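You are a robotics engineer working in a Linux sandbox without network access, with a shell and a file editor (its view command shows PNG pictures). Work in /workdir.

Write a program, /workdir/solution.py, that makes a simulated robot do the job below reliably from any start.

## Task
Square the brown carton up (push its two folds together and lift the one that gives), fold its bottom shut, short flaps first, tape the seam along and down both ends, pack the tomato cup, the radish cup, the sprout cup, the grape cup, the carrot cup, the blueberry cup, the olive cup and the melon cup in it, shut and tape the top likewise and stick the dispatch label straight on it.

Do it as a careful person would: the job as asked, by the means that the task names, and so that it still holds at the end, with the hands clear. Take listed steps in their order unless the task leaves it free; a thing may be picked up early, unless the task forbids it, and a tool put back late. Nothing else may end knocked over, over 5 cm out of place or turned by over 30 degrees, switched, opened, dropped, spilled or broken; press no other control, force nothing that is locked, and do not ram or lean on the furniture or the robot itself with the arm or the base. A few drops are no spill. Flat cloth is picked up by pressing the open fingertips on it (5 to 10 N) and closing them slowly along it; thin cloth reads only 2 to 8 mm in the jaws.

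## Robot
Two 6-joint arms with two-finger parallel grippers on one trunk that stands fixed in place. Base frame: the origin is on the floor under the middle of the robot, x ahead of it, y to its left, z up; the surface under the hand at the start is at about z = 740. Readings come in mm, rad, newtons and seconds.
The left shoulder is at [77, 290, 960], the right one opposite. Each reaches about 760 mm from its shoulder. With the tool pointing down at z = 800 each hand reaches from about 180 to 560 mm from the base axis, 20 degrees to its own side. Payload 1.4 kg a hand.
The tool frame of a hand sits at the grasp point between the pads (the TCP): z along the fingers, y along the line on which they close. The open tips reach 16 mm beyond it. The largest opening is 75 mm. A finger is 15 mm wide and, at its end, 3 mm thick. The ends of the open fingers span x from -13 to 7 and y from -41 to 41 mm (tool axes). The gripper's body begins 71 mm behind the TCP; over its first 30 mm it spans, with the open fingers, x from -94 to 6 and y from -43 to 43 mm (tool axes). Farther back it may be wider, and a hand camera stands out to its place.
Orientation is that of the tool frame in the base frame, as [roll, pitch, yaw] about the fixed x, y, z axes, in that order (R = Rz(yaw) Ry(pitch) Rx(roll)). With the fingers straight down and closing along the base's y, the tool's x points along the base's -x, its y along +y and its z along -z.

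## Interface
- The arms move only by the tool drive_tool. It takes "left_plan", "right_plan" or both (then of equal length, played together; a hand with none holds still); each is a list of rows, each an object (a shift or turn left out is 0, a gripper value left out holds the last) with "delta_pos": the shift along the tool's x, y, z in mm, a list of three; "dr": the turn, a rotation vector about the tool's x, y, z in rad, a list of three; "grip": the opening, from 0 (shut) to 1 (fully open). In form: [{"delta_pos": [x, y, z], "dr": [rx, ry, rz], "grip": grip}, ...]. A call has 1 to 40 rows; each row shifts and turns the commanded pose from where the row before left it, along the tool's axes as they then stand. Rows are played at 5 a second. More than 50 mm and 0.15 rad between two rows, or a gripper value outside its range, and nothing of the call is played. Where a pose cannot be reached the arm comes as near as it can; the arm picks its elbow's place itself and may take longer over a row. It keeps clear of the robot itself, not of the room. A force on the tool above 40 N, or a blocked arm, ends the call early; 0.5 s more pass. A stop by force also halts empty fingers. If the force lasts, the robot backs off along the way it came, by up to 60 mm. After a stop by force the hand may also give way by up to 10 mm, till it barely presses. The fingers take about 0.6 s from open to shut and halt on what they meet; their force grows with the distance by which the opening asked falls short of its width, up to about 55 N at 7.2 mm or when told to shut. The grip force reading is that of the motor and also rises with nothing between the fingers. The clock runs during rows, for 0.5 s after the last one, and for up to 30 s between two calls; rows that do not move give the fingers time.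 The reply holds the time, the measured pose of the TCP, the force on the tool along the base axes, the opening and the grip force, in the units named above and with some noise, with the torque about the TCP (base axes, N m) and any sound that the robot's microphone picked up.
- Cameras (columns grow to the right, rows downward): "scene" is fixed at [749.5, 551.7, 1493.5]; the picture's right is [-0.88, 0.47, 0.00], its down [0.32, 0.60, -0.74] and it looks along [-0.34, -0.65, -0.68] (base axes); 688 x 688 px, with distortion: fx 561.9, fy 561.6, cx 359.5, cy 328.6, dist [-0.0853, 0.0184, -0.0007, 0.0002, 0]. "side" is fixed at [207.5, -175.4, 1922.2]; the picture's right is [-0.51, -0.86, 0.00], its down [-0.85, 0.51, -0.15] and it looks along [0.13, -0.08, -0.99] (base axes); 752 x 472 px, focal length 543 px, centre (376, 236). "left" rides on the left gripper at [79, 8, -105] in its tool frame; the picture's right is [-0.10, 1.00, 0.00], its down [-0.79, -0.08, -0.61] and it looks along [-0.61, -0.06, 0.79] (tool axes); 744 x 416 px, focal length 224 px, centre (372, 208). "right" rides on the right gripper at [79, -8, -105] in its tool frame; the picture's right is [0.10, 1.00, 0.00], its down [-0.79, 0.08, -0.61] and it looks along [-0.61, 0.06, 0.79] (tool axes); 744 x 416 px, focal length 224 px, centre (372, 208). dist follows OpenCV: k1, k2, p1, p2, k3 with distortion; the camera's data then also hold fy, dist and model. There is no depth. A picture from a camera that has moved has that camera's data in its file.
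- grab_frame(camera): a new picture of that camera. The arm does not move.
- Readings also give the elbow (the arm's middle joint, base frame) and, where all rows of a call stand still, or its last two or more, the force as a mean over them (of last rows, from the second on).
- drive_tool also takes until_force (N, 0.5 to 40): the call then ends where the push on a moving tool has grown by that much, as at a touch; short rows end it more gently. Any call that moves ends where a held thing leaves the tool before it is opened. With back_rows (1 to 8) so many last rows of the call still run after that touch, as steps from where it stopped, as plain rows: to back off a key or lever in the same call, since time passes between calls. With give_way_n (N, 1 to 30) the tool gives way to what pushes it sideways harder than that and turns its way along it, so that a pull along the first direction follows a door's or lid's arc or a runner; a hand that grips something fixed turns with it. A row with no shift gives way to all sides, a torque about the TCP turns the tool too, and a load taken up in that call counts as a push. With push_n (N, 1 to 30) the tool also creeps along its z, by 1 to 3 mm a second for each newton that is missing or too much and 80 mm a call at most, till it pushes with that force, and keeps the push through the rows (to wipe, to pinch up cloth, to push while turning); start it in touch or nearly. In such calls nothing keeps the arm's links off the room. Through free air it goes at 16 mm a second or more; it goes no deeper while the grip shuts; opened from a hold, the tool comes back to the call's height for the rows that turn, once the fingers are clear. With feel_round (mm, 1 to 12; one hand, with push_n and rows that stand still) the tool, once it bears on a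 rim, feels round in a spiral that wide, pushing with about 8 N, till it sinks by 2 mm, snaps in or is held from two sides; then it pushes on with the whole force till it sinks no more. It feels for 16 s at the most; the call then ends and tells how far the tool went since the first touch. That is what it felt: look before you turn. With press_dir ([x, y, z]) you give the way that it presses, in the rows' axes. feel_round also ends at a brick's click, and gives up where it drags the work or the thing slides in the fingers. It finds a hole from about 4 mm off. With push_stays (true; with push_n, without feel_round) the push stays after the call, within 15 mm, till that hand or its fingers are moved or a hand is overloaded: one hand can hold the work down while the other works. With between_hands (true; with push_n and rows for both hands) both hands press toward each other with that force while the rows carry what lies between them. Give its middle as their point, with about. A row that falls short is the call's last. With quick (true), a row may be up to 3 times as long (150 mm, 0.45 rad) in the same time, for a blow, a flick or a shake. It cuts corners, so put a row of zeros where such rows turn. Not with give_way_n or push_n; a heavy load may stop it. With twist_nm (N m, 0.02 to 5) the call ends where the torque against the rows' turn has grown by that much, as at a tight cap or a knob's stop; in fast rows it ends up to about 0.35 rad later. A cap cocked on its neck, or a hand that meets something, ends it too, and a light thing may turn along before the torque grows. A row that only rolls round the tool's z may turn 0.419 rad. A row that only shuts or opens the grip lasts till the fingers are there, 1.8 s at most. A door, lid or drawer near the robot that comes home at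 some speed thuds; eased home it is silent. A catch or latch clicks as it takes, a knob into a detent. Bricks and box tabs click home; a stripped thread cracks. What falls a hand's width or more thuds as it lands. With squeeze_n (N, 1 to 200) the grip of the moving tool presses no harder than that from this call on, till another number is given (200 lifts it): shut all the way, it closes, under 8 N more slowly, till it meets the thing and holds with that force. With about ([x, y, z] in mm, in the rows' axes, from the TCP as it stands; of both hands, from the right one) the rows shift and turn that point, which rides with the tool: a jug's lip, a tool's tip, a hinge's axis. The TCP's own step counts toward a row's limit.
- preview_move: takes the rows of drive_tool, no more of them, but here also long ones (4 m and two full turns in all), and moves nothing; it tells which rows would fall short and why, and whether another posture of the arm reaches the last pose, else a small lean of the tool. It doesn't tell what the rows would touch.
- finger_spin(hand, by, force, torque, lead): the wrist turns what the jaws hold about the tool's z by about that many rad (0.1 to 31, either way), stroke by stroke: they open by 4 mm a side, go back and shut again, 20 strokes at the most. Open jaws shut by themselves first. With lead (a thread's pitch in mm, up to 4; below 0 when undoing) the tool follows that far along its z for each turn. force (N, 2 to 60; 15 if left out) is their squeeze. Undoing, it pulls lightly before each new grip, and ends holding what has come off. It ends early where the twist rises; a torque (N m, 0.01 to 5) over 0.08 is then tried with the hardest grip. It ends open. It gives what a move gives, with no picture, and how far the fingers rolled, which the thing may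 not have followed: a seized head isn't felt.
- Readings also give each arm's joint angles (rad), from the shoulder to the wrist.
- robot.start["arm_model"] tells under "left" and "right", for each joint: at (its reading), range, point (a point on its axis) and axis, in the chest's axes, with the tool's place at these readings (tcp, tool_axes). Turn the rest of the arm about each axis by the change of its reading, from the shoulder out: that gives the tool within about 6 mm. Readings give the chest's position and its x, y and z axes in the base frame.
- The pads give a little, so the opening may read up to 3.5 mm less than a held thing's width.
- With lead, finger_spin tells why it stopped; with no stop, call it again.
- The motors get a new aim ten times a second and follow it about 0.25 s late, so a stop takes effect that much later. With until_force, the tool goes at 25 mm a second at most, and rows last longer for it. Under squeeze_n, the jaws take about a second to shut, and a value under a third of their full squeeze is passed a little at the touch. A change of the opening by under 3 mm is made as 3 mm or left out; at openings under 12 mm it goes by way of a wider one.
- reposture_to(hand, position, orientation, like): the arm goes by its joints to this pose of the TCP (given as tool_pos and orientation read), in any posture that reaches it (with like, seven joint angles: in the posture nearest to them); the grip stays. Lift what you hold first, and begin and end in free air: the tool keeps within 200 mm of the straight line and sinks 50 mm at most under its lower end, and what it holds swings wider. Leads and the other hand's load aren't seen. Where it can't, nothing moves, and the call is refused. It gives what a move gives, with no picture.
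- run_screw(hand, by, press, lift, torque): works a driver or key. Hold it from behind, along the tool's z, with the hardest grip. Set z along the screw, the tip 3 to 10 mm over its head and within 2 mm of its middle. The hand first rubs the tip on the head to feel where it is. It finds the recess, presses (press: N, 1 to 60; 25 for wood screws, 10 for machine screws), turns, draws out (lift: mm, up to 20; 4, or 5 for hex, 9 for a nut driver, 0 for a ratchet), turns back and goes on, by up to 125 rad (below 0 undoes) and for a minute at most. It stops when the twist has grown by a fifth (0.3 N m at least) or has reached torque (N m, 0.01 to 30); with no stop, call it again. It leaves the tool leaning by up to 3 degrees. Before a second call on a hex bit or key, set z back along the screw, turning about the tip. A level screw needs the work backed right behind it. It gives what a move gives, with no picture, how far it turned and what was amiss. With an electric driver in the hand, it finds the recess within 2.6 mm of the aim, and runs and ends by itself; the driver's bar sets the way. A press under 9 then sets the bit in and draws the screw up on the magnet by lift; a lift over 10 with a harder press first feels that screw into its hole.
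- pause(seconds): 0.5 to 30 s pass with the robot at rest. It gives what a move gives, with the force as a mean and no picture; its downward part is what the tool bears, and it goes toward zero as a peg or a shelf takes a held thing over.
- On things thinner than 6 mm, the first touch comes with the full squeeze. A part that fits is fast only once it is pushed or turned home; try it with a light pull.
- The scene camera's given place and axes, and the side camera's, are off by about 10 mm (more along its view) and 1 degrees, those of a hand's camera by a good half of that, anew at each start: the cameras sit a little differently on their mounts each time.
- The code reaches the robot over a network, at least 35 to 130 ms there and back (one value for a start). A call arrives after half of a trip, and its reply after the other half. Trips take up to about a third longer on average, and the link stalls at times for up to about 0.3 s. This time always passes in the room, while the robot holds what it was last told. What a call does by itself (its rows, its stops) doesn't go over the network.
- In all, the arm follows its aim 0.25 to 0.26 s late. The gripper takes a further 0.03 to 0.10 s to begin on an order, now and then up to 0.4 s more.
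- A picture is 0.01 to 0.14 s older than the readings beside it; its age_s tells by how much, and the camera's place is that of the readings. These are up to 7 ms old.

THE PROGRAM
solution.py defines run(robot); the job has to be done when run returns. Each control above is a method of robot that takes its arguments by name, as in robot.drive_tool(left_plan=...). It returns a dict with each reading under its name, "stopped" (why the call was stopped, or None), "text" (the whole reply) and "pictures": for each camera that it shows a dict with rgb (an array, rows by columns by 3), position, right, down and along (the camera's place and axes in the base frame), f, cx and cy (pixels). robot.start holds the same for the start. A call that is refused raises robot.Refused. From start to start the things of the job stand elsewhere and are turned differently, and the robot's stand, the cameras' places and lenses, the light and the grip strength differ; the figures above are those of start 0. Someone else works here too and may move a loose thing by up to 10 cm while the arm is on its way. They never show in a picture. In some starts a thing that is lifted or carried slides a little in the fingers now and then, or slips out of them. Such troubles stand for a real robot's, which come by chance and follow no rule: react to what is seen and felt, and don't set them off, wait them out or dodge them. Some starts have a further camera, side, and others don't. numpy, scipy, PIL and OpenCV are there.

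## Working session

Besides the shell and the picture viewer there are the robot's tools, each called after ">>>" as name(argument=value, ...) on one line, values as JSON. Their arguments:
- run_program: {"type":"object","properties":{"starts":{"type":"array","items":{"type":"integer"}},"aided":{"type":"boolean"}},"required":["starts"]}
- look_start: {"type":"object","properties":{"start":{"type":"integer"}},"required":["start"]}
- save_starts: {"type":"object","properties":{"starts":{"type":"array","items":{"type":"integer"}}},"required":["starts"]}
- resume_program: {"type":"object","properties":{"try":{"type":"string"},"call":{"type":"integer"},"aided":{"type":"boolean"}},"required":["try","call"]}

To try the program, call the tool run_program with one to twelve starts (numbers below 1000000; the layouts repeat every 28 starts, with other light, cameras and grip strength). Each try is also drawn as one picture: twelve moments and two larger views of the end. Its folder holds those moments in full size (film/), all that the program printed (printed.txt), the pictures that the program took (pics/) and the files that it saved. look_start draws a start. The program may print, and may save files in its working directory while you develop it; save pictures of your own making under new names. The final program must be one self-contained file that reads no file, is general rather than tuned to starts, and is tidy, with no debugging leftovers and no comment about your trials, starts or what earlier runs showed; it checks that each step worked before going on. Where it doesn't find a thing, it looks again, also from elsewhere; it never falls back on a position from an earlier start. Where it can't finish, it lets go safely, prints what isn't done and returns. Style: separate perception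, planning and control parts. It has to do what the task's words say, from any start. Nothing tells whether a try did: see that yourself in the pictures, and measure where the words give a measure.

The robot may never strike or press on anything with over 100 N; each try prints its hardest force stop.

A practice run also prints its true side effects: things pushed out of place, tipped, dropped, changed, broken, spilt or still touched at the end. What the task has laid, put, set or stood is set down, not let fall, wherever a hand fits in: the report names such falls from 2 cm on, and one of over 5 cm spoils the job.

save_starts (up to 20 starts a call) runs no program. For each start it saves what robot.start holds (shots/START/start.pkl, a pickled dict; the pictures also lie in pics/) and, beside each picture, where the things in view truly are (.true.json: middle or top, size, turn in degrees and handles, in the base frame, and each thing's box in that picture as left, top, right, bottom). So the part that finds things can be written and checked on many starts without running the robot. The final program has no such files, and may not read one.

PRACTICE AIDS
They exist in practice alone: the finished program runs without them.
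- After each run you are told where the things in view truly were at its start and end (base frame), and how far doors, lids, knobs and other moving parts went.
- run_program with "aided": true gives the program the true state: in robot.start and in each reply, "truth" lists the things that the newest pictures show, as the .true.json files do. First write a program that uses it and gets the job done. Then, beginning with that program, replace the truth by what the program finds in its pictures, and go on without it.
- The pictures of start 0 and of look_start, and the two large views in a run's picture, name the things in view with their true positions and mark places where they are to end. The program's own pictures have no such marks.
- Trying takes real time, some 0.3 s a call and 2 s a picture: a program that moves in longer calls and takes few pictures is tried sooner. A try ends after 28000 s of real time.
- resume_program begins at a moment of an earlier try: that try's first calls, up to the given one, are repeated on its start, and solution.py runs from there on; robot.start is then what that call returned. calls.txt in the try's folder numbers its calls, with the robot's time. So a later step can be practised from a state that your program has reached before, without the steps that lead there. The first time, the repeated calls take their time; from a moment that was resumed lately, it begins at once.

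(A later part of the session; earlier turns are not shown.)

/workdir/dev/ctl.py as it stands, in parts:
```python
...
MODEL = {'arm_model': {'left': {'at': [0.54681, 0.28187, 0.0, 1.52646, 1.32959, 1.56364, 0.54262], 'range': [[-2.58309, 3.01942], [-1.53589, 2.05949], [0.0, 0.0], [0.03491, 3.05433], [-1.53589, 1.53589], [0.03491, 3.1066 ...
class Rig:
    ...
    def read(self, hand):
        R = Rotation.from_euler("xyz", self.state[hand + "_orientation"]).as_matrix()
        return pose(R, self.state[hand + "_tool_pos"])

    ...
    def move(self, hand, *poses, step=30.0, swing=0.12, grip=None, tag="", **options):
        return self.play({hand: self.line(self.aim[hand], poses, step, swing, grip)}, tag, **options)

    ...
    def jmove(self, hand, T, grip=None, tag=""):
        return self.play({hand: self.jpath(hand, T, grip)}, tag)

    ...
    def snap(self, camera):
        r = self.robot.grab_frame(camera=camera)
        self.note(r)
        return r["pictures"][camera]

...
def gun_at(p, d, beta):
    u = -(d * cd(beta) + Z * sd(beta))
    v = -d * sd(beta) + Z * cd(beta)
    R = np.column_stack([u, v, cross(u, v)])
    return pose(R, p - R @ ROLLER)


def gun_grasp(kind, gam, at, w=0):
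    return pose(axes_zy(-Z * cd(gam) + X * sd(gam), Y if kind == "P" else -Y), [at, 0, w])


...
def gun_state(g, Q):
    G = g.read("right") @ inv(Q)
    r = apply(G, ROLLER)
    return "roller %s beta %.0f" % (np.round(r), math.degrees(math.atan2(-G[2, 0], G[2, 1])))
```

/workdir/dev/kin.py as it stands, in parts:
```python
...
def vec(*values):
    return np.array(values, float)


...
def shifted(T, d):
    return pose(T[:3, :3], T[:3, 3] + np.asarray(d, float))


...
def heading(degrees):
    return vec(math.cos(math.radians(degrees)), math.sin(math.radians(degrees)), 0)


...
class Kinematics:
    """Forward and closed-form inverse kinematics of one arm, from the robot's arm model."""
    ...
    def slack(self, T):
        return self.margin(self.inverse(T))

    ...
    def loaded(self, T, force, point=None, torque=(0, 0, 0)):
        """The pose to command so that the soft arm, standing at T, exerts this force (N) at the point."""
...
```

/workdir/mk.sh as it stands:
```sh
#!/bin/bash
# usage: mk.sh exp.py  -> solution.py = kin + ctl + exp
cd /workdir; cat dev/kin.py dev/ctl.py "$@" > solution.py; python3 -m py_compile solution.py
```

>>> resume_program(try="014_start11", call=20, aided=true)

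```text
start 11: the program ran to its end; ended at 47 s after 16 calls; force stops 0; side effects: cup gun is still touched; picture: runs/018_start11/film.png
truly, at the start (base frame, mm): brown carton middle [435.0, 65.0, 742.0], turned -90.0 degrees; tomato cup middle [408.0, 251.0, 770.0], turned 72.0 degrees; brown carton inside top [393.0, 65.0, 828.0], turned -90.0 degrees; radish cup middle [323.0, -532.0, 770.0], turned 174.0 degrees; sprout cup middle [404.0, 373.0, 770.0], turned 97.0 degrees; grape cup middle [504.0, 273.0, 770.0], turned 157.0 degrees; carrot cup middle [660.0, 352.0, 770.0], turned 110.0 degrees; blueberry cup middle [569.0, 384.0, 770.0], turned 164.0 degrees; olive cup middle [620.0, 210.0, 770.0], turned -94.0 degrees; melon cup middle [778.0, 278.0, 770.0], turned -145.0 degrees; dispatch label middle [510.0, -475.0, 815.0], turned -90.0 degrees; brown carton back bottom flap middle [344.0, -105.0, 752.0], turned to 0.0 degrees (shut 90.0, open 0.0); brown carton front bottom flap middle [344.0, 65.0, 742.0], turned to 0.0 degrees (shut 90.0, open 0.0); brown carton left bottom flap middle [348.0, 105.0, 749.0], turned to 0.0 degrees (shut 90.0, open 0.0); brown carton back wall middle [435.0, -105.0, 752.0], turned to 178.0 degrees (shut 90.0, open 0.0); brown carton left wall middle [435.0, 105.0, 749.0], turned to 2.0 degrees (shut 90.0, open 0.0)
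truly, at the end (base frame, mm): tomato cup middle [420.0, 335.0, 770.0], turned 71.0 degrees; brown carton inside top [420.0, 190.0, 828.0], turned -97.0 degrees; radish cup middle [323.0, -532.0, 770.0], turned 174.0 degrees; sprout cup middle [405.0, 386.0, 771.0], turned 105.0 degrees; grape cup middle [510.0, 326.0, 770.0], turned 164.0 degrees; carrot cup middle [660.0, 352.0, 770.0], turned 110.0 degrees; blueberry cup middle [569.0, 384.0, 770.0], turned 164.0 degrees; olive cup middle [622.0, 211.0, 770.0], turned -97.0 degrees; melon cup middle [778.0, 278.0, 770.0], turned -145.0 degrees; dispatch label middle [510.0, -475.0, 815.0], turned -90.0 degrees; red tape gun middle [438.0, -54.0, 995.0], turned -98.0 degrees; brown carton back wall middle [441.0, 16.0, 752.0], turned to 178.0 degrees (shut 90.0, open 0.0); brown carton back top flap middle [532.0, 5.0, 752.0], turned to 0.0 degrees (shut 90.0, open 0.0); brown carton back bottom flap middle [350.0, 27.0, 752.0], turned to 0.0 degrees (shut 90.0, open 0.0); brown carton front top flap middle [552.0, 173.0, 742.0], turned to 0.0 degrees (shut 90.0, open 0.0); brown carton front bottom flap middle [371.0, 196.0, 742.0], turned to 0.0 degrees (shut 90.0, open 0.0)
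truly, parts that move: brown carton back bottom flap turns from 90 (shut) to 0 (open) degrees: 0 at the start, 0 to 0 on the way, 0 at the end; brown carton front bottom flap turns from 90 (shut) to 0 (open) degrees: 0 at the start, 0 to 0 on the way, 0 at the end; brown carton left bottom flap turns from 90 (shut) to 0 (open) degrees: 0 at the start, 0 to 0 on the way, 0 at the end; brown carton back wall turns from 90 (shut) to 0 (open) degrees: 178 at the start, 178 to 178 on the way, 178 at the end; brown carton left wall turns from 90 (shut) to 0 (open) degrees: 2 at the start, 2 to 2 on the way, 2 at the end; brown carton back top flap turns from 90 (shut) to 0 (open) degrees: 0 at the start, 0 to 0 on the way, 0 at the end; brown carton front top flap turns from 90 (shut) to 0 (open) degrees: 0 at the start, 0 to 0 on the way, 0 at the end
   !! slack left  -0.07 [0.24, 0.23, 0.2, 0.17, 0.12, 0.05, -0.07]
 32.0            L p[228 700 972] e[ 5.  -3.5 -1. ] a2.8 F[-4 -8 -4] o75.1  left hand out of reach, approached as far as the arm can: row 7 (row 7: joint 4 at its end (1 is at the shoulder); short by 10.0 mm and 0.0 rad)
 33.4 -200 800 50 0 R p[ 436 -110  976] e[ 1.4 -1.7  2.5] a0.7 F[-3 -5 -1] o21.8  
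         roller [ 438. -201.  802.] beta 50 [0.26, -0.01, 0.12]
 34.8 -200 766 50 0 R p[ 439 -110  944] e[ 3.7 -1.7  4.8] a1.0 F[0 1 0] o21.8  
         roller [ 440. -200.  770.] beta 50 [0.24, 0.02, 0.05]
 36.0 -200 760 50 10 R p[ 438 -112  930] e[ 7.3 -3.1 17.2] a3.5 F[-2 -1  8] o21.8  
         roller [ 434. -205.  757.] beta 50 [-0.43, 0.17, -0.01]
 37.3 -200 755 50 20 R p[ 437 -114  923] e[11.4 -4.1 35.3] a8.1 F[-1  2 13] o21.8  
         roller [ 432. -211.  752.] beta 48 [-1.35, 0.09, 0.0]
 38.3 -200 750 50 25 R p[ 435 -119  905] e[12.  -7.8 32. ] a9.8 F[ 0  0 16] o22.7  
         roller [ 420. -222.  738.] beta 46 [-1.71, 0.32, -0.05]
 39.7 -170 750 50 25 R p[432 -96 898] e[  7.4 -15.2  20.9] a11.5 F[-1 -4 12] o22.7  
         roller [ 412. -204.  736.] beta 44 [-1.74, 0.28, 0.14]
 41.1 -140 750 50 25 R p[434 -68 898] e[  7.5 -17.9  16.9] a12.1 F[-2 -5 13] o22.7  
         roller [ 415. -176.  735.] beta 44 [-1.68, 0.41, 0.04]
 43.0 -100 750 50 25 R p[435 -27 900] e[  7.1 -17.7  16.3] a11.6 F[-1 -5  9] o22.7  
         roller [ 419. -132.  735.] beta 45 [-1.37, 0.18, 0.09]
 46.6 -100 850 50 0 R p[ 438   -9 1028] e[ 3.3 -0.9  5. ] a1.7 F[ 0 -1 -5] o21.8  
         roller [442. -99. 854.] beta 51 [0.35, -0.02, 0.04]
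```

```bash
cd /workdir; python3 mont.py 18 side,scene 3 1.3 -6: 250,130,600,450
```

```text
runs/018_start11 6 (832, 1365, 3)
```

View /workdir/tmp/m.png

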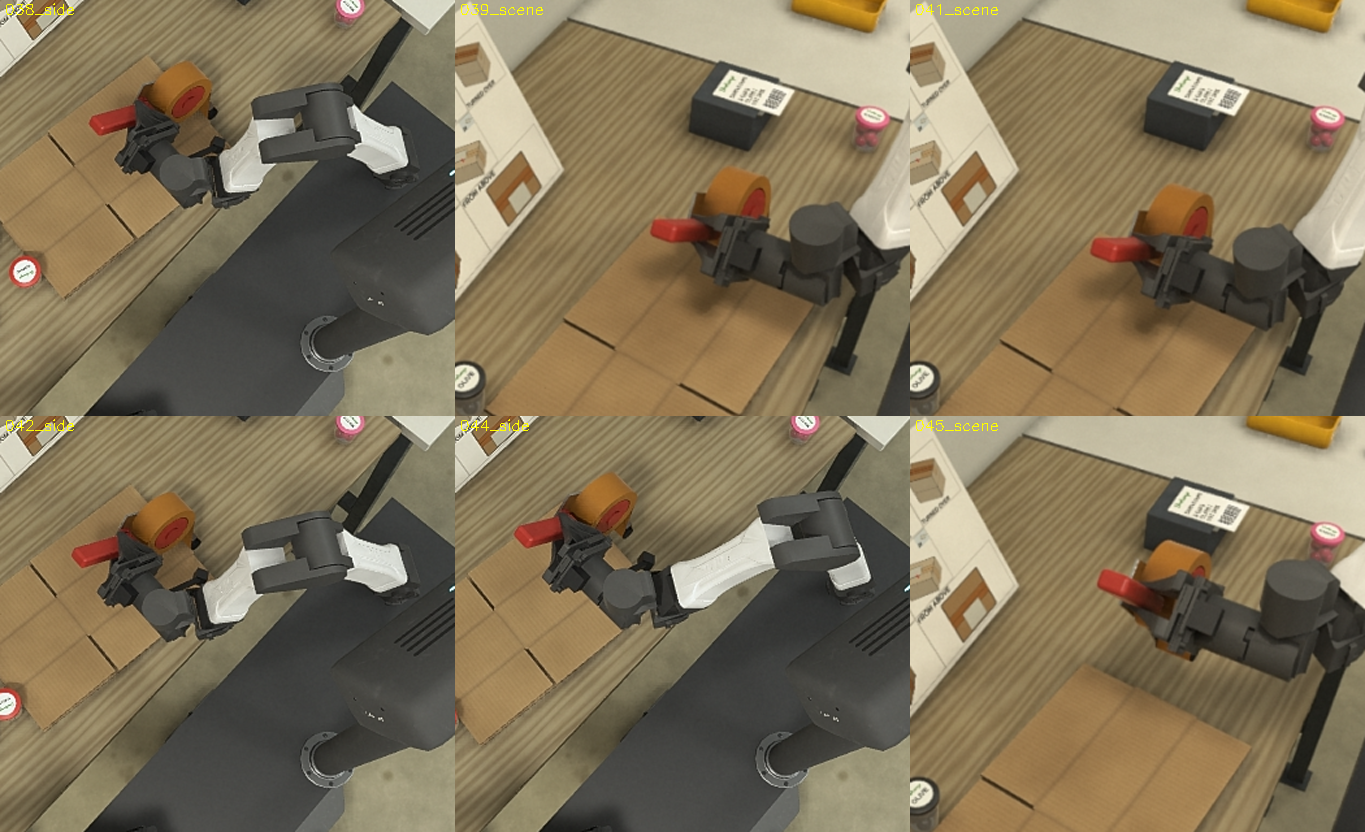

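```bash
cd /workdir; cat > dev/e7.py <<'EOF'
def run(robot):
    g=Rig(robot)
    Q=gun_grasp('Q',0,40,0)
    K=g.kin['right']
    def to(x,y,z,b,F=0,step=10,j=False):
        p=vec(x,y,z)
        T=gun_at(p,d,b)@Q
        if j: g.jmove('right',T); return
        g.move('right',K.loaded(T,-Z*F,p),step=step,swing=0.06,tag='%d %d %d %d %d'%(x,y,z,b,F)); print('        ',gun_state(g,Q),g.state['right_moment'])
    g.move('left',shifted(g.aim['left'],vec(0,100,0)))
    d=Y
    to(435,-130,800,60,0,20); to(435,-130,766,60); to(435,-130,760,60,12)
    to(435,-60,760,60,12); g.snap('side'); g.snap('scene')
    to(435,-60,850,60); g.snap('side'); g.snap('scene')
    d=heading(180)
    to(490,105,830,60,j=True); to(490,105,766,60); to(490,105,758,60,12); to(440,105,758,60,12); g.snap('side'); g.snap('scene')
    to(380,105,758,60,12); g.snap('side'); g.snap('scene')
    to(380,105,850,60); g.snap('side'); g.snap('scene')
EOF
./mk.sh dev/e7.py
```

```text
(no output)
```

>>> resume_program(try="014_start11", call=20, aided=true)

```text
start 11: the program ran to its end; ended at 57 s after 22 calls; force stops 0; side effects: cup gun is still touched; picture: runs/019_start11/film.png
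truly, at the start (base frame, mm): brown carton middle [435.0, 65.0, 742.0], turned -90.0 degrees; tomato cup middle [408.0, 251.0, 770.0], turned 72.0 degrees; brown carton inside top [393.0, 65.0, 828.0], turned -90.0 degrees; radish cup middle [323.0, -532.0, 770.0], turned 174.0 degrees; sprout cup middle [404.0, 373.0, 770.0], turned 97.0 degrees; grape cup middle [504.0, 273.0, 770.0], turned 157.0 degrees; carrot cup middle [660.0, 352.0, 770.0], turned 110.0 degrees; blueberry cup middle [569.0, 384.0, 770.0], turned 164.0 degrees; olive cup middle [620.0, 210.0, 770.0], turned -94.0 degrees; melon cup middle [778.0, 278.0, 770.0], turned -145.0 degrees; dispatch label middle [510.0, -475.0, 815.0], turned -90.0 degrees; brown carton back bottom flap middle [344.0, -105.0, 752.0], turned to 0.0 degrees (shut 90.0, open 0.0); brown carton front bottom flap middle [344.0, 65.0, 742.0], turned to 0.0 degrees (shut 90.0, open 0.0); brown carton left bottom flap middle [348.0, 105.0, 749.0], turned to 0.0 degrees (shut 90.0, open 0.0); brown carton back wall middle [435.0, -105.0, 752.0], turned to 178.0 degrees (shut 90.0, open 0.0); brown carton left wall middle [435.0, 105.0, 749.0], turned to 2.0 degrees (shut 90.0, open 0.0)
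truly, at the end (base frame, mm): brown carton middle [435.0, 65.0, 742.0], turned -90.0 degrees; tomato cup middle [408.0, 251.0, 770.0], turned 72.0 degrees; brown carton inside top [393.0, 65.0, 828.0], turned -90.0 degrees; radish cup middle [323.0, -532.0, 770.0], turned 174.0 degrees; sprout cup middle [404.0, 373.0, 770.0], turned 97.0 degrees; grape cup middle [504.0, 273.0, 770.0], turned 157.0 degrees; carrot cup middle [660.0, 352.0, 770.0], turned 110.0 degrees; blueberry cup middle [569.0, 384.0, 770.0], turned 164.0 degrees; olive cup middle [620.0, 210.0, 770.0], turned -94.0 degrees; melon cup middle [778.0, 278.0, 770.0], turned -145.0 degrees; dispatch label middle [510.0, -475.0, 815.0], turned -90.0 degrees; red tape gun middle [371.0, 92.0, 972.0], turned -20.0 degrees; brown carton left bottom flap middle [348.0, 105.0, 748.0], turned to 0.3 degrees (shut 90.0, open 0.0); brown carton front bottom flap middle [344.0, 65.0, 742.0], turned to 0.0 degrees (shut 90.0, open 0.0); brown carton left wall middle [435.0, 105.0, 749.0], turned to 2.0 degrees (shut 90.0, open 0.0); brown carton left top flap middle [522.0, 105.0, 748.0], turned to 0.2 degrees (shut 90.0, open 0.0)
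truly, parts that move: brown carton back bottom flap turns from 90 (shut) to 0 (open) degrees: 0 at the start, 0 to 0 on the way, 0 at the end; brown carton front bottom flap turns from 90 (shut) to 0 (open) degrees: 0 at the start, 0 to 0 on the way, 0 at the end; brown carton left bottom flap turns from 90 (shut) to 0 (open) degrees: 0 at the start, 0 to 0.3 on the way, 0.3 at the end; brown carton back wall turns from 90 (shut) to 0 (open) degrees: 178 at the start, 178 to 178 on the way, 178 at the end; brown carton left wall turns from 90 (shut) to 0 (open) degrees: 2 at the start, 2 to 2 on the way, 2 at the end; brown carton back top flap turns from 90 (shut) to 0 (open) degrees: 0 at the start, 0 to 0 on the way, 0 at the end; brown carton front top flap turns from 90 (shut) to 0 (open) degrees: 0 at the start, 0 to 0 on the way, 0 at the end; brown carton left top flap turns from 90 (shut) to 0 (open) degrees: 0 at the start, 0 to 0.3 on the way, 0.2 at the end
 31.4            L p[223 604 974] e[ 0.5 -0.2  1. ] a0.4 F[-4 -5 -2] o75.1  
 32.8 435 -130 800 60 0 R p[436 -72 990] e[ 1.  -2.3  3.3] a0.4 F[-3 -5 -2] o21.8  
         roller [ 437. -132.  803.] beta 60 [0.21, 0.0, 0.12]
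 34.2 435 -130 766 60 0 R p[438 -72 957] e[ 3.3 -2.4  4.1] a0.6 F[-2 -2 -1] o21.8  
         roller [ 440. -132.  770.] beta 60 [0.22, 0.01, 0.08]
 35.7 435 -130 760 60 12 R p[438 -74 944] e[ 8.8 -1.8 23.9] a4.4 F[-2 -1  9] o21.8  
         roller [ 436. -142.  760.] beta 58 [-0.47, 0.19, -0.03]
 37.9 435 -60 760 60 12 R p[439 -12 939] e[ 7.7 -9.3 15.9] a5.5 F[-3 -5  4] o21.8  
         roller [433. -89. 759.] beta 55 [-0.58, 0.0, 0.07]
 41.2 435 -60 850 60 0 R p[ 438   -1 1041] e[ 2.7 -1.7  4.1] a1.3 F[ 1  0 -7] o21.8  
         roller [441. -61. 854.] beta 60 [0.37, -0.1, 0.03]
 44.6            R p[ 431  100 1014] e[ 1.4 -4.5 -2.5] a4.0 F[-1  0 -5] o21.8  
 46.7 490 105 766 60 0 R p[434 101 960] e[ 4.6 -3.6  6.7] a1.6 F[-3  0  0] o21.8  
         roller [494.  96. 772.] beta 60 [-0.07, 0.21, -0.06]
 48.7 490 105 758 60 12 R p[433 101 950] e[21.5  6.7 60.9] a18.1 F[-3  0 14] o21.8  
         roller [494.  98. 764.] beta 60 [-0.23, -0.47, -0.1]
 50.3 440 105 758 60 12 R p[390 101 948] e[29.   7.6 59.8] a21.0 F[4 2 9] o21.8  
         roller [462.  96. 765.] beta 57 [-0.06, -0.96, 0.14]
 52.4 380 105 758 60 12 R p[332 101 946] e[29.9  9.8 60.5] a21.8 F[4 1 8] o21.8  
         roller [407.  96. 765.] beta 55 [-0.03, -1.04, 0.12]
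 56.4 380 105 850 60 0 R p[ 320  101 1023] e[  0.5  -4.2 -13.7] a4.5 F[ 2  1 -6] o21.8  
         roller [371.  89. 834.] beta 63 [0.06, 0.2, -0.04]
```

```bash
cd /workdir; python3 mont.py 19 scene 3 1.3 -5: 200,180,600,550
```

```text
runs/019_start11 5 (962, 1560, 3)
```

View /workdir/tmp/m.png

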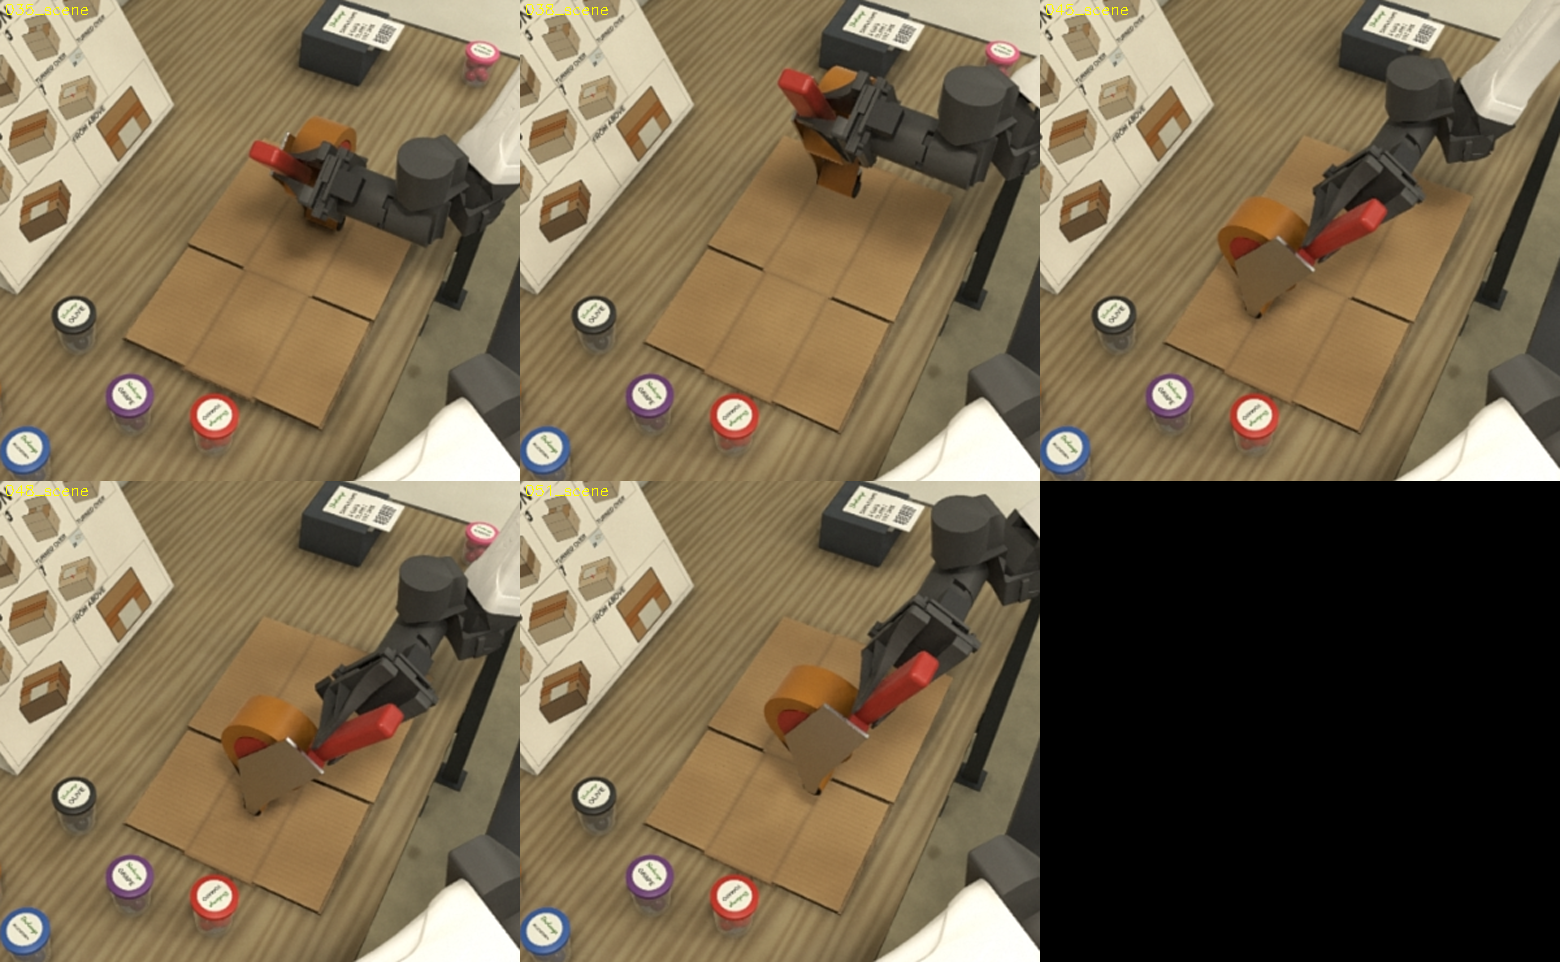

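```bash
cd /workdir; ls runs/013_start11/pics runs/014_start11/pics | grep png | tr '\n' ' '; cat runs/013_start11/printed.txt | cut -c1-160 | head -20; python3 mont.py 13 right,left 2 1
```

```text
025_scene.png 027_scene.png 029_scene.png 031_scene.png 033_scene.png 035_scene.png 036_side.png 038_scene.png 040_scene.png 042_scene.png 044_scene.png 046_scene.png 000_left.png 000_right.png 000_scene.png 000_side.png 003_right.png 007_right.png 011_right.png 016_right.png 020_right.png 023_right.png 024_scene.png 025_side.png  24.1            L p[434  42 788] e[ 8.8 -6.1 17.6] a5.1 F[ 2 -2 12] o0.0 R p[ 435 -164  895] e[3.2 3.9 1.6] a0.5 F[-7 -1  0] o0.0  the left wrist leant on some
       rwi=123 lwe=123 rbfi=0 lbfe=0 rtfi=0 ltfe=1 {'centre': [445.0, -95.0, 757.0], 'yaw': -95.0, 'tilt': 7}
 25.5            L p[443  39 806] e[ 17.5 -11.6  41. ] a9.0 F[ 0 -1 -2] o0.0 R p[ 435 -159  890] e[ 3.1 -7.4  6.8] a6.4 F[-2 -1 -1] o0.0 stopped in row 3 (left 
       rwi=130 lwe=130 rbfi=0 lbfe=0 rtfi=0 ltfe=1 {'centre': [449.0, -98.0, 765.0], 'yaw': -98.0, 'tilt': 11}
 27.1            L p[447  44 807] e[ 21.9 -11.8  42.4] a10.9 F[-1 -4 19] o0.0 R p[ 433 -147  884] e[  0.6 -17.6  15.7] a3.9 F[-2 -1  1] o0.0 stopped in row 5 (l
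       rwi=135 lwe=135 rbfi=0 ltfe=1 rtfi=0 lbfe=0 {'centre': [443.0, -92.0, 769.0], 'yaw': -95.0, 'tilt': 13}
   !! slack left  -0.02 [-0.02, -0.02, -0.01, -0.0, 0.01, 0.01, 0.02]
 28.5            L p[453  48 810] e[ 28.  -15.9  44.8] a13.4 F[ 2  0 -5] o0.0 R p[ 426 -140  881] e[ -6.3 -28.5  31.5] a3.1 F[-7 -1  0] o0.0 stopped in row 4 (l
       rwi=133 lwe=133 rbfi=0 ltfe=1 rtfi=0 bwa=46 {'centre': [435.0, -79.0, 768.0], 'yaw': -92.0, 'tilt': 12}
   !! slack left  -0.02 [-0.02, -0.02, -0.02, -0.01, -0.0, 0.0, 0.01, 0.02, 0.03]
 30.2            L p[462  57 809] e[ 36.6 -18.6  44.3] a14.9 F[2 0 3] o0.0 R p[ 421 -128  879] e[-10.6 -31.2  50.5] a3.5 F[ 1 -1  2] o0.0 stopped in row 5 (left
       rwi=135 lwe=135 rbfi=0 ltfe=1 rtfi=0 bwa=45 {'centre': [435.0, -69.0, 770.0], 'yaw': -94.0, 'tilt': 13}
 31.4            R p[ 435 -143  867] e[ 2.8 -0.3 -2.4] a0.8 F[-7 -2  1] o0.0  the left wrist leant on something, up to 8 N | hardest press of base, trunk or arm
       rwi=132 lwe=132 rtfi=0 rbfi=0 ltfe=1 {'centre': [445.0, -72.0, 769.0], 'yaw': -99.0, 'tilt': 12}
 33.2            R p[ 435 -189  891] e[ 2.9 -1.5 -4.9] a1.2 F[ 1  1 -2] o0.0  the left wrist leant on something, up to 5 N | hardest press of base, trunk or arm
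       rwi=109 lwe=109 rtfi=0 rbfi=0 ltfe=1 {'centre': [446.0, -73.0, 769.0], 'yaw': -98.0, 'tilt': 12}
 34.9            R p[ 437 -240  903] e[ 4.8 -1.3 -1.7] a1.7 F[3 0 0] o0.0  hardest press of base, trunk or arm so far: 47 N
       rwi=91 lwe=91 rtfi=0 ltfe=1 rbfi=0 {'centre': [446.0, -73.0, 769.0], 'yaw': -98.0, 'tilt': 12}
 36.7            R p[ 437 -292  894] e[ 4.6 -2.3 -1. ] a1.7 F[-6  2  0] o0.0  hardest press of base, trunk or arm so far: 47 N
       rwi=73 lwe=73 rtfi=0 ltfe=1 lbfe=0 {'centre': [446.0, -73.0, 769.0], 'yaw': -98.0, 'tilt': 12}Traceback (most recent call last):
  File "/workdir/mont.py", line 19, in <module>
    H=max(i.shape[0] for i in ims);W=max(i.shape[1] for i in ims)
ValueError: max() iterable argument is empty
```

View /workdir/tmp/m.png

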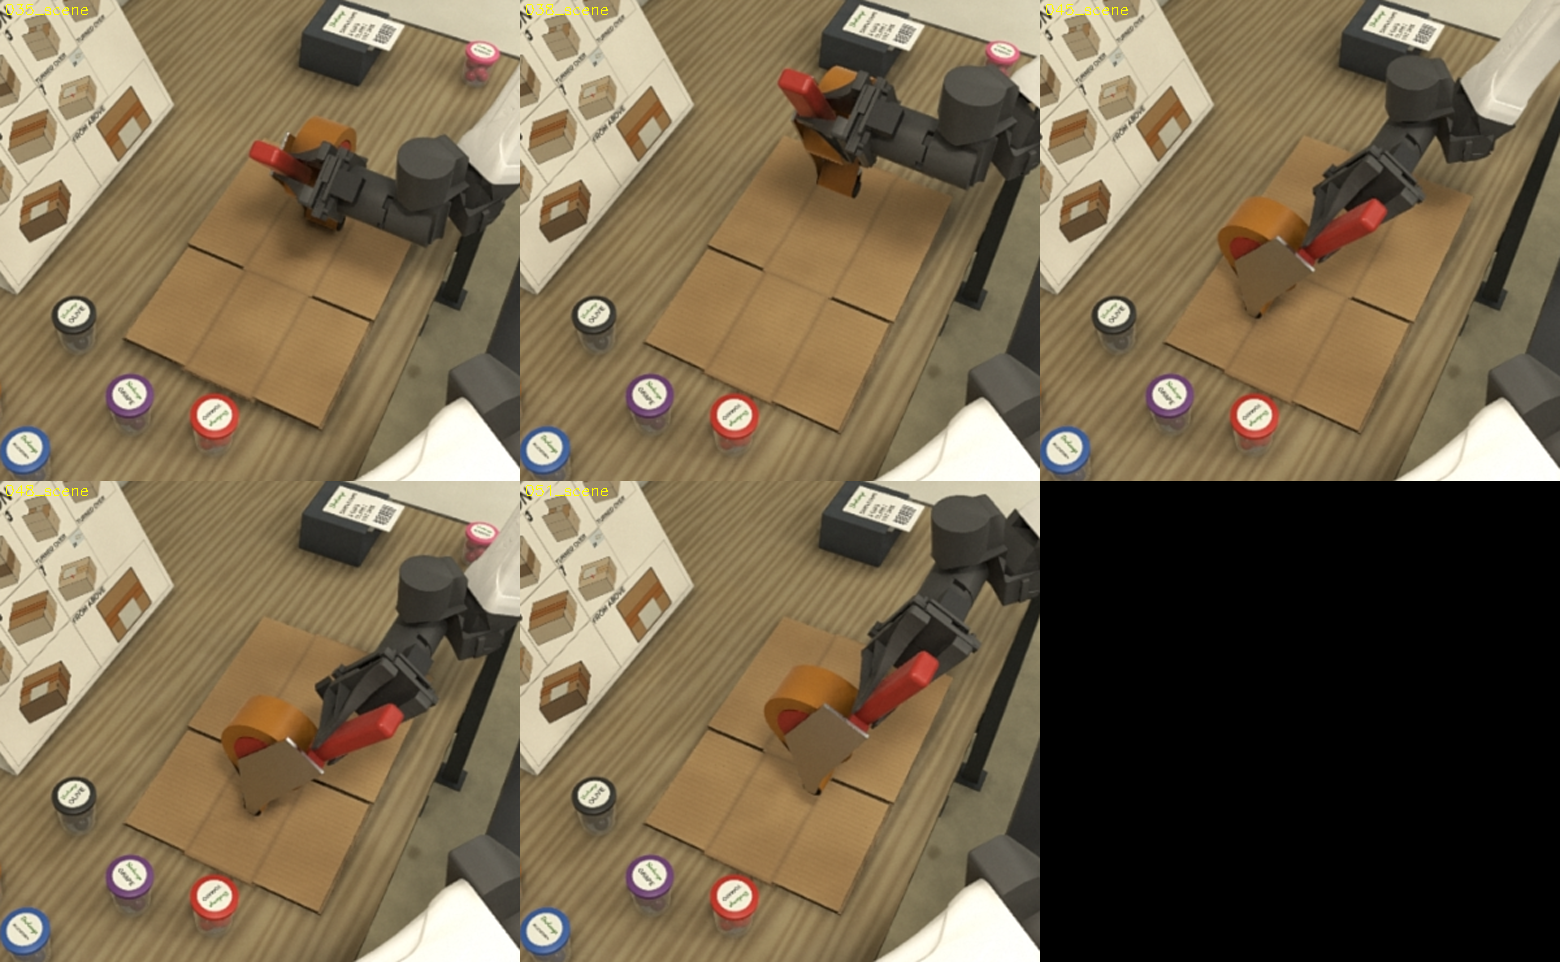

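```bash
cd /workdir; for r in 003 004 005 006; do echo $r; ls runs/${r}_*/pics | grep png | tr '\n' ' '; echo; done; python3 mont.py 14 right 3 0.7; ls tmp
```

```text
003
000_left.png 000_right.png 000_scene.png 000_side.png 011_right.png 014_right.png 016_right.png 018_right.png 021_right.png 023_right.png 024_scene.png 
004
000_left.png 000_right.png 000_scene.png 000_side.png 005_right.png 009_right.png 014_right.png 019_right.png 024_right.png 028_right.png 033_right.png 037_right.png 042_left.png 
005
000_left.png 000_right.png 000_scene.png 000_side.png 012_left.png 013_right.png 014_scene.png 
006
000_left.png 000_right.png 000_scene.png 000_side.png 008_scene.png 010_scene.png 012_scene.png 014_scene.png 016_scene.png 018_scene.png 020_scene.png 022_scene.png 024_scene.png 026_scene.png 028_scene.png 
runs/014_start11 6 (582, 1563, 3)
a.png
b.png
m.png
s1.py
stiff.py
t.py
```

View /workdir/tmp/m.png

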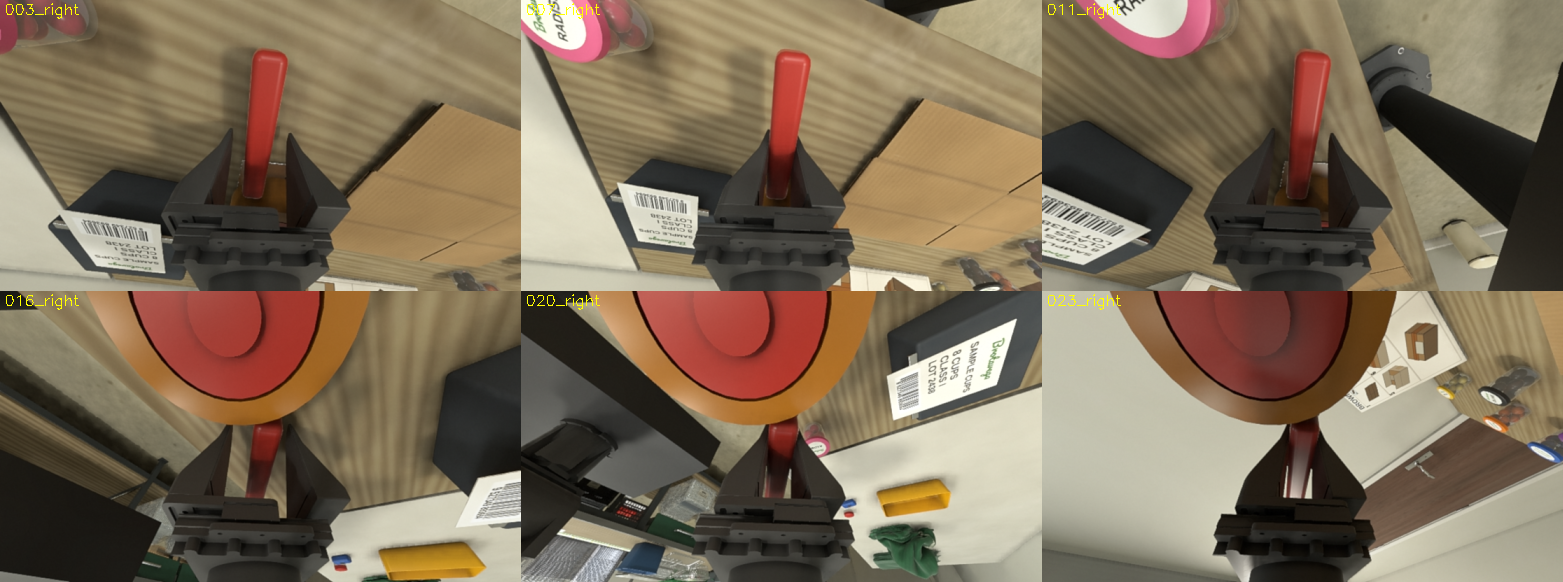

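```bash
cd /workdir; python3 mont.py 4 right,left 2 1 0:8
```

```text
runs/004_start8 8 (1664, 1488, 3)
```

View /workdir/tmp/m.png

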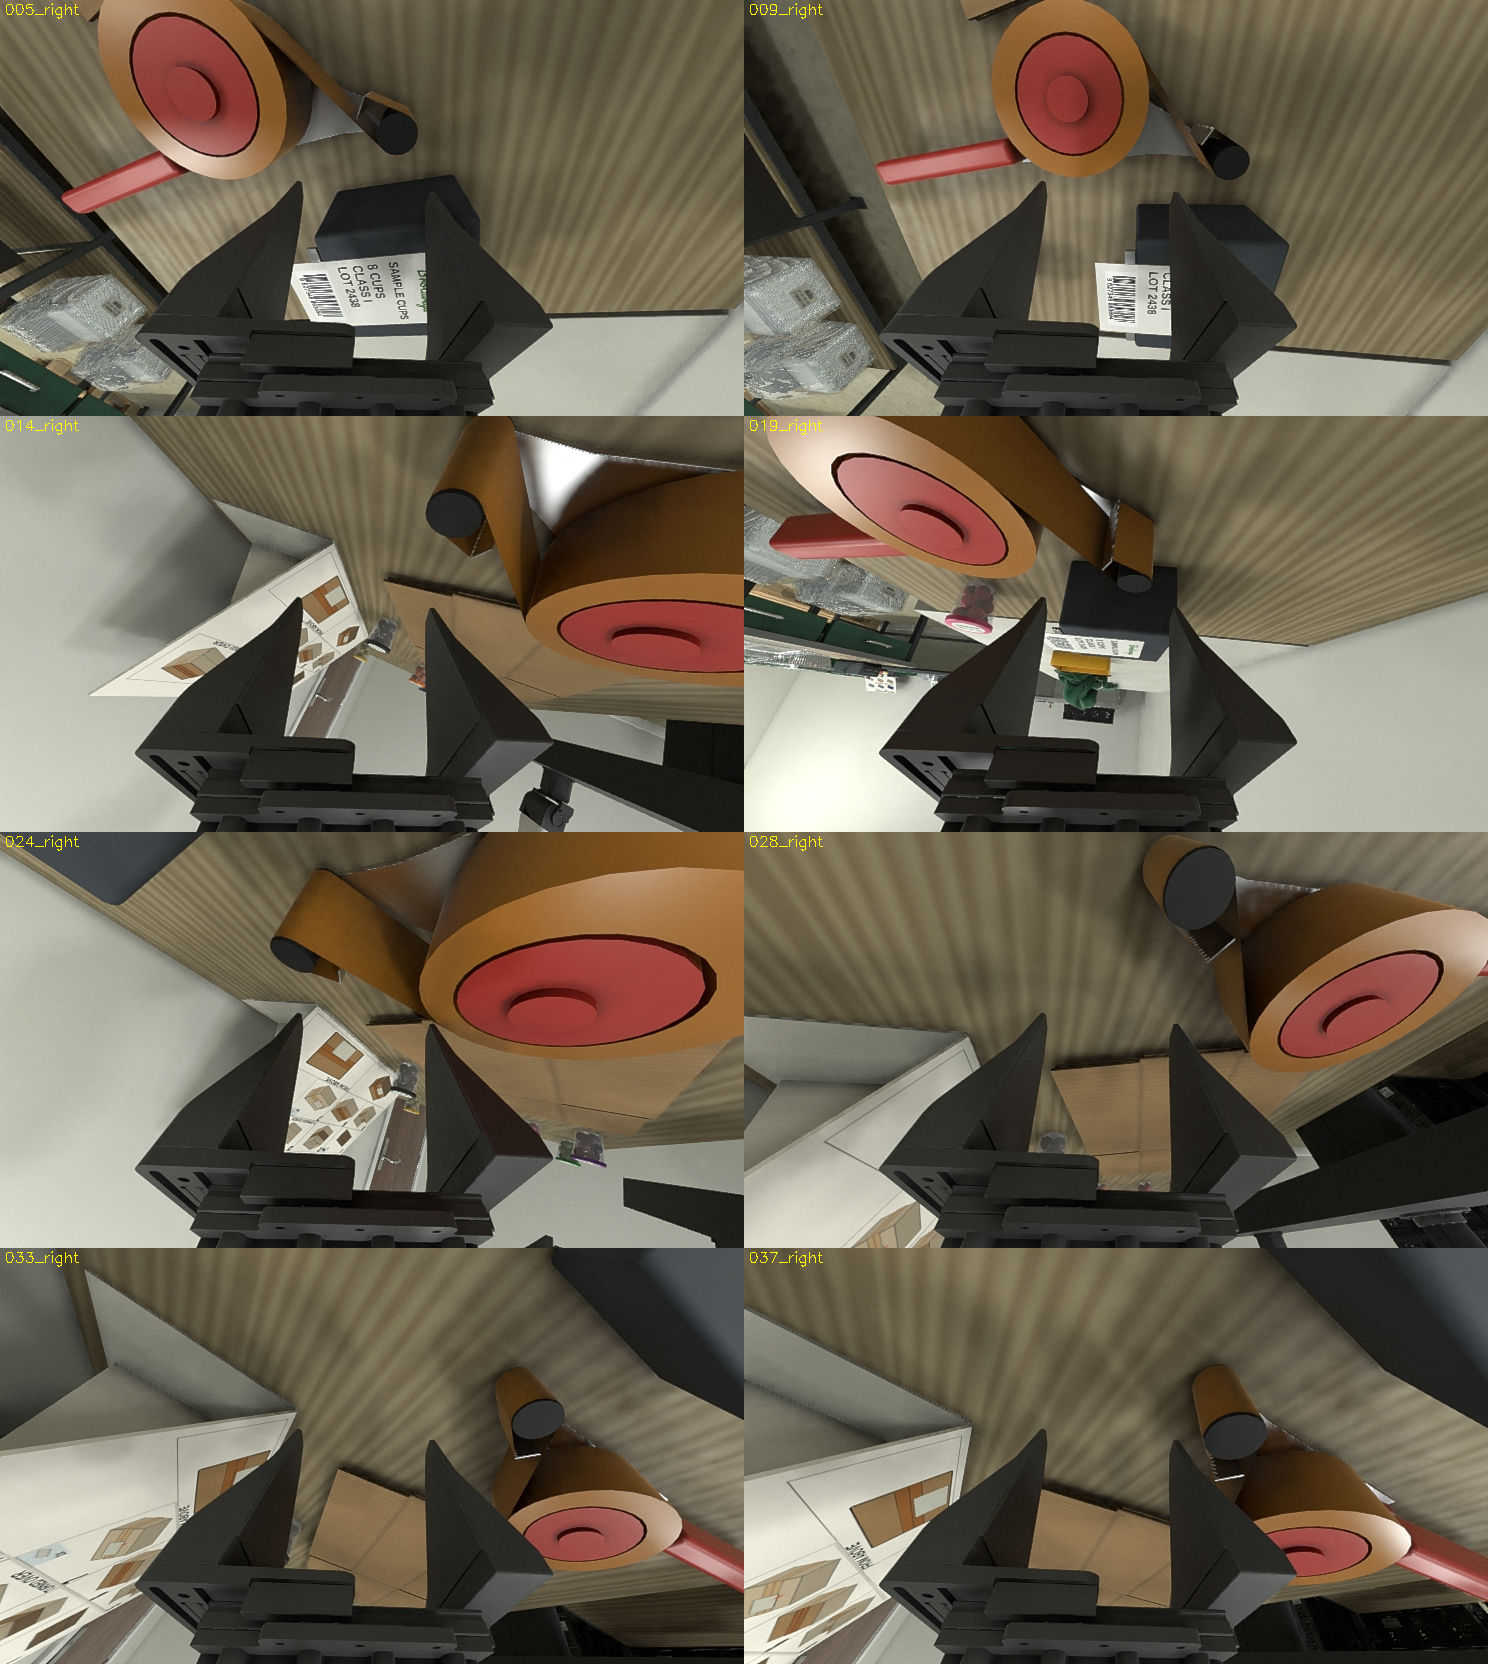

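```bash
cd /workdir; cat > tmp/t.py <<'EOF'
exec(open('dev/kin.py').read()); exec(open('dev/ctl.py').read())
K=Kinematics(MODEL,'right'); Q=gun_grasp('Q',0,40,0)
for hd in (90,120,150,180):
  for p in ((435,105),(435,-60),(480,-100)):
    print(hd,p,[round(K.slack(gun_at(vec(*p,766),heading(hd),b)@Q),2) for b in (0,15,30,60,80,100,115,130,145)])
EOF
python3 tmp/t.py
```

```text
90 (435, 105) [-9.0, -9.0, -9.0, 0.37, 0.44, 0.4, 0.19, -0.08, -0.37]
90 (435, -60) [0.38, 0.39, 0.42, 0.4, 0.34, 0.18, -0.07, -0.43, -0.73]
90 (480, -100) [0.37, 0.38, 0.39, 0.39, 0.35, 0.21, 0.0, -0.26, -0.49]
120 (435, 105) [0.49, 0.52, 0.52, 0.52, 0.48, 0.37, 0.24, 0.09, -0.05]
120 (435, -60) [-0.12, -0.05, 0.04, 0.23, 0.29, 0.22, 0.1, -0.03, -0.14]
120 (480, -100) [-0.2, -0.11, -0.0, 0.24, 0.31, 0.27, 0.2, 0.12, 0.04]
150 (435, 105) [-0.08, 0.01, 0.14, 0.38, 0.47, 0.49, 0.48, 0.46, 0.44]
150 (435, -60) [-0.76, -0.62, -0.37, 0.18, 0.32, 0.36, 0.37, 0.36, 0.35]
150 (480, -100) [-0.83, -0.67, -0.36, 0.21, 0.37, 0.45, 0.46, 0.42, 0.39]
180 (435, 105) [-0.54, -0.35, -0.08, 0.38, 0.53, 0.45, 0.4, 0.37, -9.0]
180 (435, -60) [-1.2, -0.99, -0.49, 0.21, 0.16, 0.13, 0.11, 0.1, 0.09]
180 (480, -100) [-1.01, -0.77, -0.33, 0.06, 0.05, 0.03, 0.03, 0.02, -9.0]
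```

```bash
cd /workdir; cat > dev/e7.py <<'EOF'
def run(robot):
    g=Rig(robot)
    Q=gun_grasp('Q',0,40,0)
    K=g.kin['right']
    def to(x,y,z,b,F=0,step=10,j=False):
        p=vec(x,y,z)
        T=gun_at(p,d,b)@Q
        if j: g.jmove('right',T); return
        g.move('right',K.loaded(T,-Z*F,p),step=step,swing=0.06,tag='%d %d %d %d %d'%(x,y,z,b,F)); print('        ',gun_state(g,Q),g.state['right_moment'])
    g.move('left',shifted(g.aim['left'],vec(0,100,0)))
    d=heading(180)
    for b in (85,128):
        to(490,105,830,b,j=True); to(490,105,766,b); to(490,105,760,b,8); to(440,105,760,b,8); g.snap('scene')
        to(390,105,760,b,8); g.snap('scene')
        to(490,105,760,b,8); g.snap('scene')
        to(490,105,850,b);  g.snap('scene')
EOF
./mk.sh dev/e7.py
```

```text
(no output)
```

>>> resume_program(try="014_start11", call=20, aided=true)

```text
start 11: the program crashed; ended at 48 s after 12 calls; force stops 0; side effects: cup gun is still touched; picture: runs/020_start11/film.png
truly, at the start (base frame, mm): brown carton middle [435.0, 65.0, 742.0], turned -90.0 degrees; tomato cup middle [408.0, 251.0, 770.0], turned 72.0 degrees; brown carton inside top [393.0, 65.0, 828.0], turned -90.0 degrees; radish cup middle [323.0, -532.0, 770.0], turned 174.0 degrees; sprout cup middle [404.0, 373.0, 770.0], turned 97.0 degrees; grape cup middle [504.0, 273.0, 770.0], turned 157.0 degrees; carrot cup middle [660.0, 352.0, 770.0], turned 110.0 degrees; blueberry cup middle [569.0, 384.0, 770.0], turned 164.0 degrees; olive cup middle [620.0, 210.0, 770.0], turned -94.0 degrees; melon cup middle [778.0, 278.0, 770.0], turned -145.0 degrees; dispatch label middle [510.0, -475.0, 815.0], turned -90.0 degrees; brown carton back bottom flap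 middle [344.0, -105.0, 752.0], turned to 0.0 degrees (shut 90.0, open 0.0); brown carton front bottom flap middle [344.0, 65.0, 742.0], turned to 0.0 degrees (shut 90.0, open 0.0); brown carton left bottom flap middle [348.0, 105.0, 749.0], turned to 0.0 degrees (shut 90.0, open 0.0); brown carton back wall middle [435.0, -105.0, 752.0], turned to 178.0 degrees (shut 90.0, open 0.0); brown carton left wall middle [435.0, 105.0, 749.0], turned to 2.0 degrees (shut 90.0, open 0.0)
truly, at the end (base frame, mm): brown carton middle [435.0, 65.0, 742.0], turned -90.0 degrees; tomato cup middle [408.0, 251.0, 770.0], turned 72.0 degrees; brown carton inside top [393.0, 65.0, 828.0], turned -90.0 degrees; radish cup middle [323.0, -532.0, 770.0], turned 174.0 degrees; sprout cup middle [404.0, 373.0, 770.0], turned 97.0 degrees; grape cup middle [504.0, 273.0, 770.0], turned 157.0 degrees; carrot cup middle [660.0, 352.0, 770.0], turned 110.0 degrees; blueberry cup middle [569.0, 384.0, 770.0], turned 164.0 degrees; olive cup middle [620.0, 210.0, 770.0], turned -94.0 degrees; melon cup middle [778.0, 278.0, 770.0], turned -145.0 degrees; dispatch label middle [510.0, -475.0, 815.0], turned -90.0 degrees; red tape gun middle [546.0, 97.0, 983.0], turned -85.0 degrees; brown carton left top flap middle [522.0, 105.0, 748.0], turned to 0.3 degrees (shut 90.0, open 0.0); brown carton front top flap middle [526.0, 65.0, 742.0], turned to 0.0 degrees (shut 90.0, open 0.0); brown carton left wall middle [435.0, 105.0, 749.0], turned to 2.0 degrees (shut 90.0, open 0.0); brown carton left bottom flap middle [348.0, 105.0, 749.0], turned to 0.0 degrees (shut 90.0, open 0.0)
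truly, parts that move: brown carton back bottom flap turns from 90 (shut) to 0 (open) degrees: 0 at the start, 0 to 0 on the way, 0 at the end; brown carton front bottom flap turns from 90 (shut) to 0 (open) degrees: 0 at the start, 0 to 0 on the way, 0 at the end; brown carton left bottom flap turns from 90 (shut) to 0 (open) degrees: 0 at the start, 0 to 0 on the way, 0 at the end; brown carton back wall turns from 90 (shut) to 0 (open) degrees: 178 at the start, 178 to 178 on the way, 178 at the end; brown carton left wall turns from 90 (shut) to 0 (open) degrees: 2 at the start, 2 to 2 on the way, 2 at the end; brown carton back top flap turns from 90 (shut) to 0 (open) degrees: 0 at the start, 0 to 0 on the way, 0 at the end; brown carton front top flap turns from 90 (shut) to 0 (open) degrees: 0 at the start, 0 to 0 on the way, 0 at the end; brown carton left top flap turns from 90 (shut) to 0 (open) degrees: 0 at the start, 0 to 0.3 on the way, 0.3 at the end
 31.4            L p[223 604 974] e[ 0.5 -0.2  1. ] a0.4 F[-4 -5 -2] o75.1  
 34.6            R p[ 516  101 1030] e[ 1.7 -3.6  4.7] a2.3 F[-6 -3 -4] o21.8  
 36.7 490 105 766 85 0 R p[519 100 966] e[ 4.8 -4.9  5.3] a2.7 F[ 0  1 -1] o21.8  
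         roller [490.  94. 772.] beta 86 [0.01, 0.15, -0.04]
 38.1 490 105 760 85 8 R p[518 100 962] e[ 8.3 -1.7 30.9] a3.3 F[ 0  0 10] o21.8  
         roller [488.  96. 768.] beta 87 [-0.24, 0.46, 0.03]
 39.9 440 105 760 85 8 R p[474 100 964] e[14.6 -1.4 33.4] a7.3 F[4 2 5] o21.8  
         roller [457.  99. 769.] beta 83 [0.03, 0.21, 0.09]
 41.8 390 105 760 85 8 R p[424 101 965] e[14.7  0.  34.5] a8.1 F[5 2 6] o21.8  
         roller [409. 100. 769.] beta 82 [-0.04, 0.12, 0.07]
 44.8 490 105 760 85 8 R p[512 101 961] e[ 3.1 -1.1 30.1] a1.9 F[-6 -2  7] o21.8  
         roller [478.  95. 768.] beta 88 [0.14, 0.54, -0.03]
 47.9 490 105 850 85 0 R p[ 516  100 1045] e[ 1.8 -5.   0.6] a2.5 F[-1  1 -8] o21.8  
         roller [487.  94. 851.] beta 86 [0.08, -0.02, -0.03]
Traceback (most recent call last):
  File "solution.py", line 438, in run
    to(490,105,830,b,j=True); to(490,105,766,b); to(490,105,760,b,8); to(440,105,760,b,8); g.snap('scene')
    ~~^^^^^^^^^^^^^^^^^^^^^^
  File "solution.py", line 433, in to
    if j: g.jmove('right',T); return
          ~~~~~~~^^^^^^^^^^^
  File "solution.py", line 323, in jmove
    return self.play({hand: self.jpath(hand, T, grip)}, tag)
                            ~~~~~~~~~~^^^^^^^^^^^^^^^
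  File "solution.py", line 312, in jpath
    fine = [K.forward(qa + (qb - qa) * s) for s in np.linspace(0, 1, 101)[1:-1]] + [T]
                            ~~~^~~~
TypeError: unsupported operand type(s) for -: 'NoneType' and 'float'
```

```bash
cd /workdir; python3 mont.py 20 scene 4 1.0 -8: 200,180,600,550
```

```text
runs/020_start11 4 (370, 1600, 3)
```

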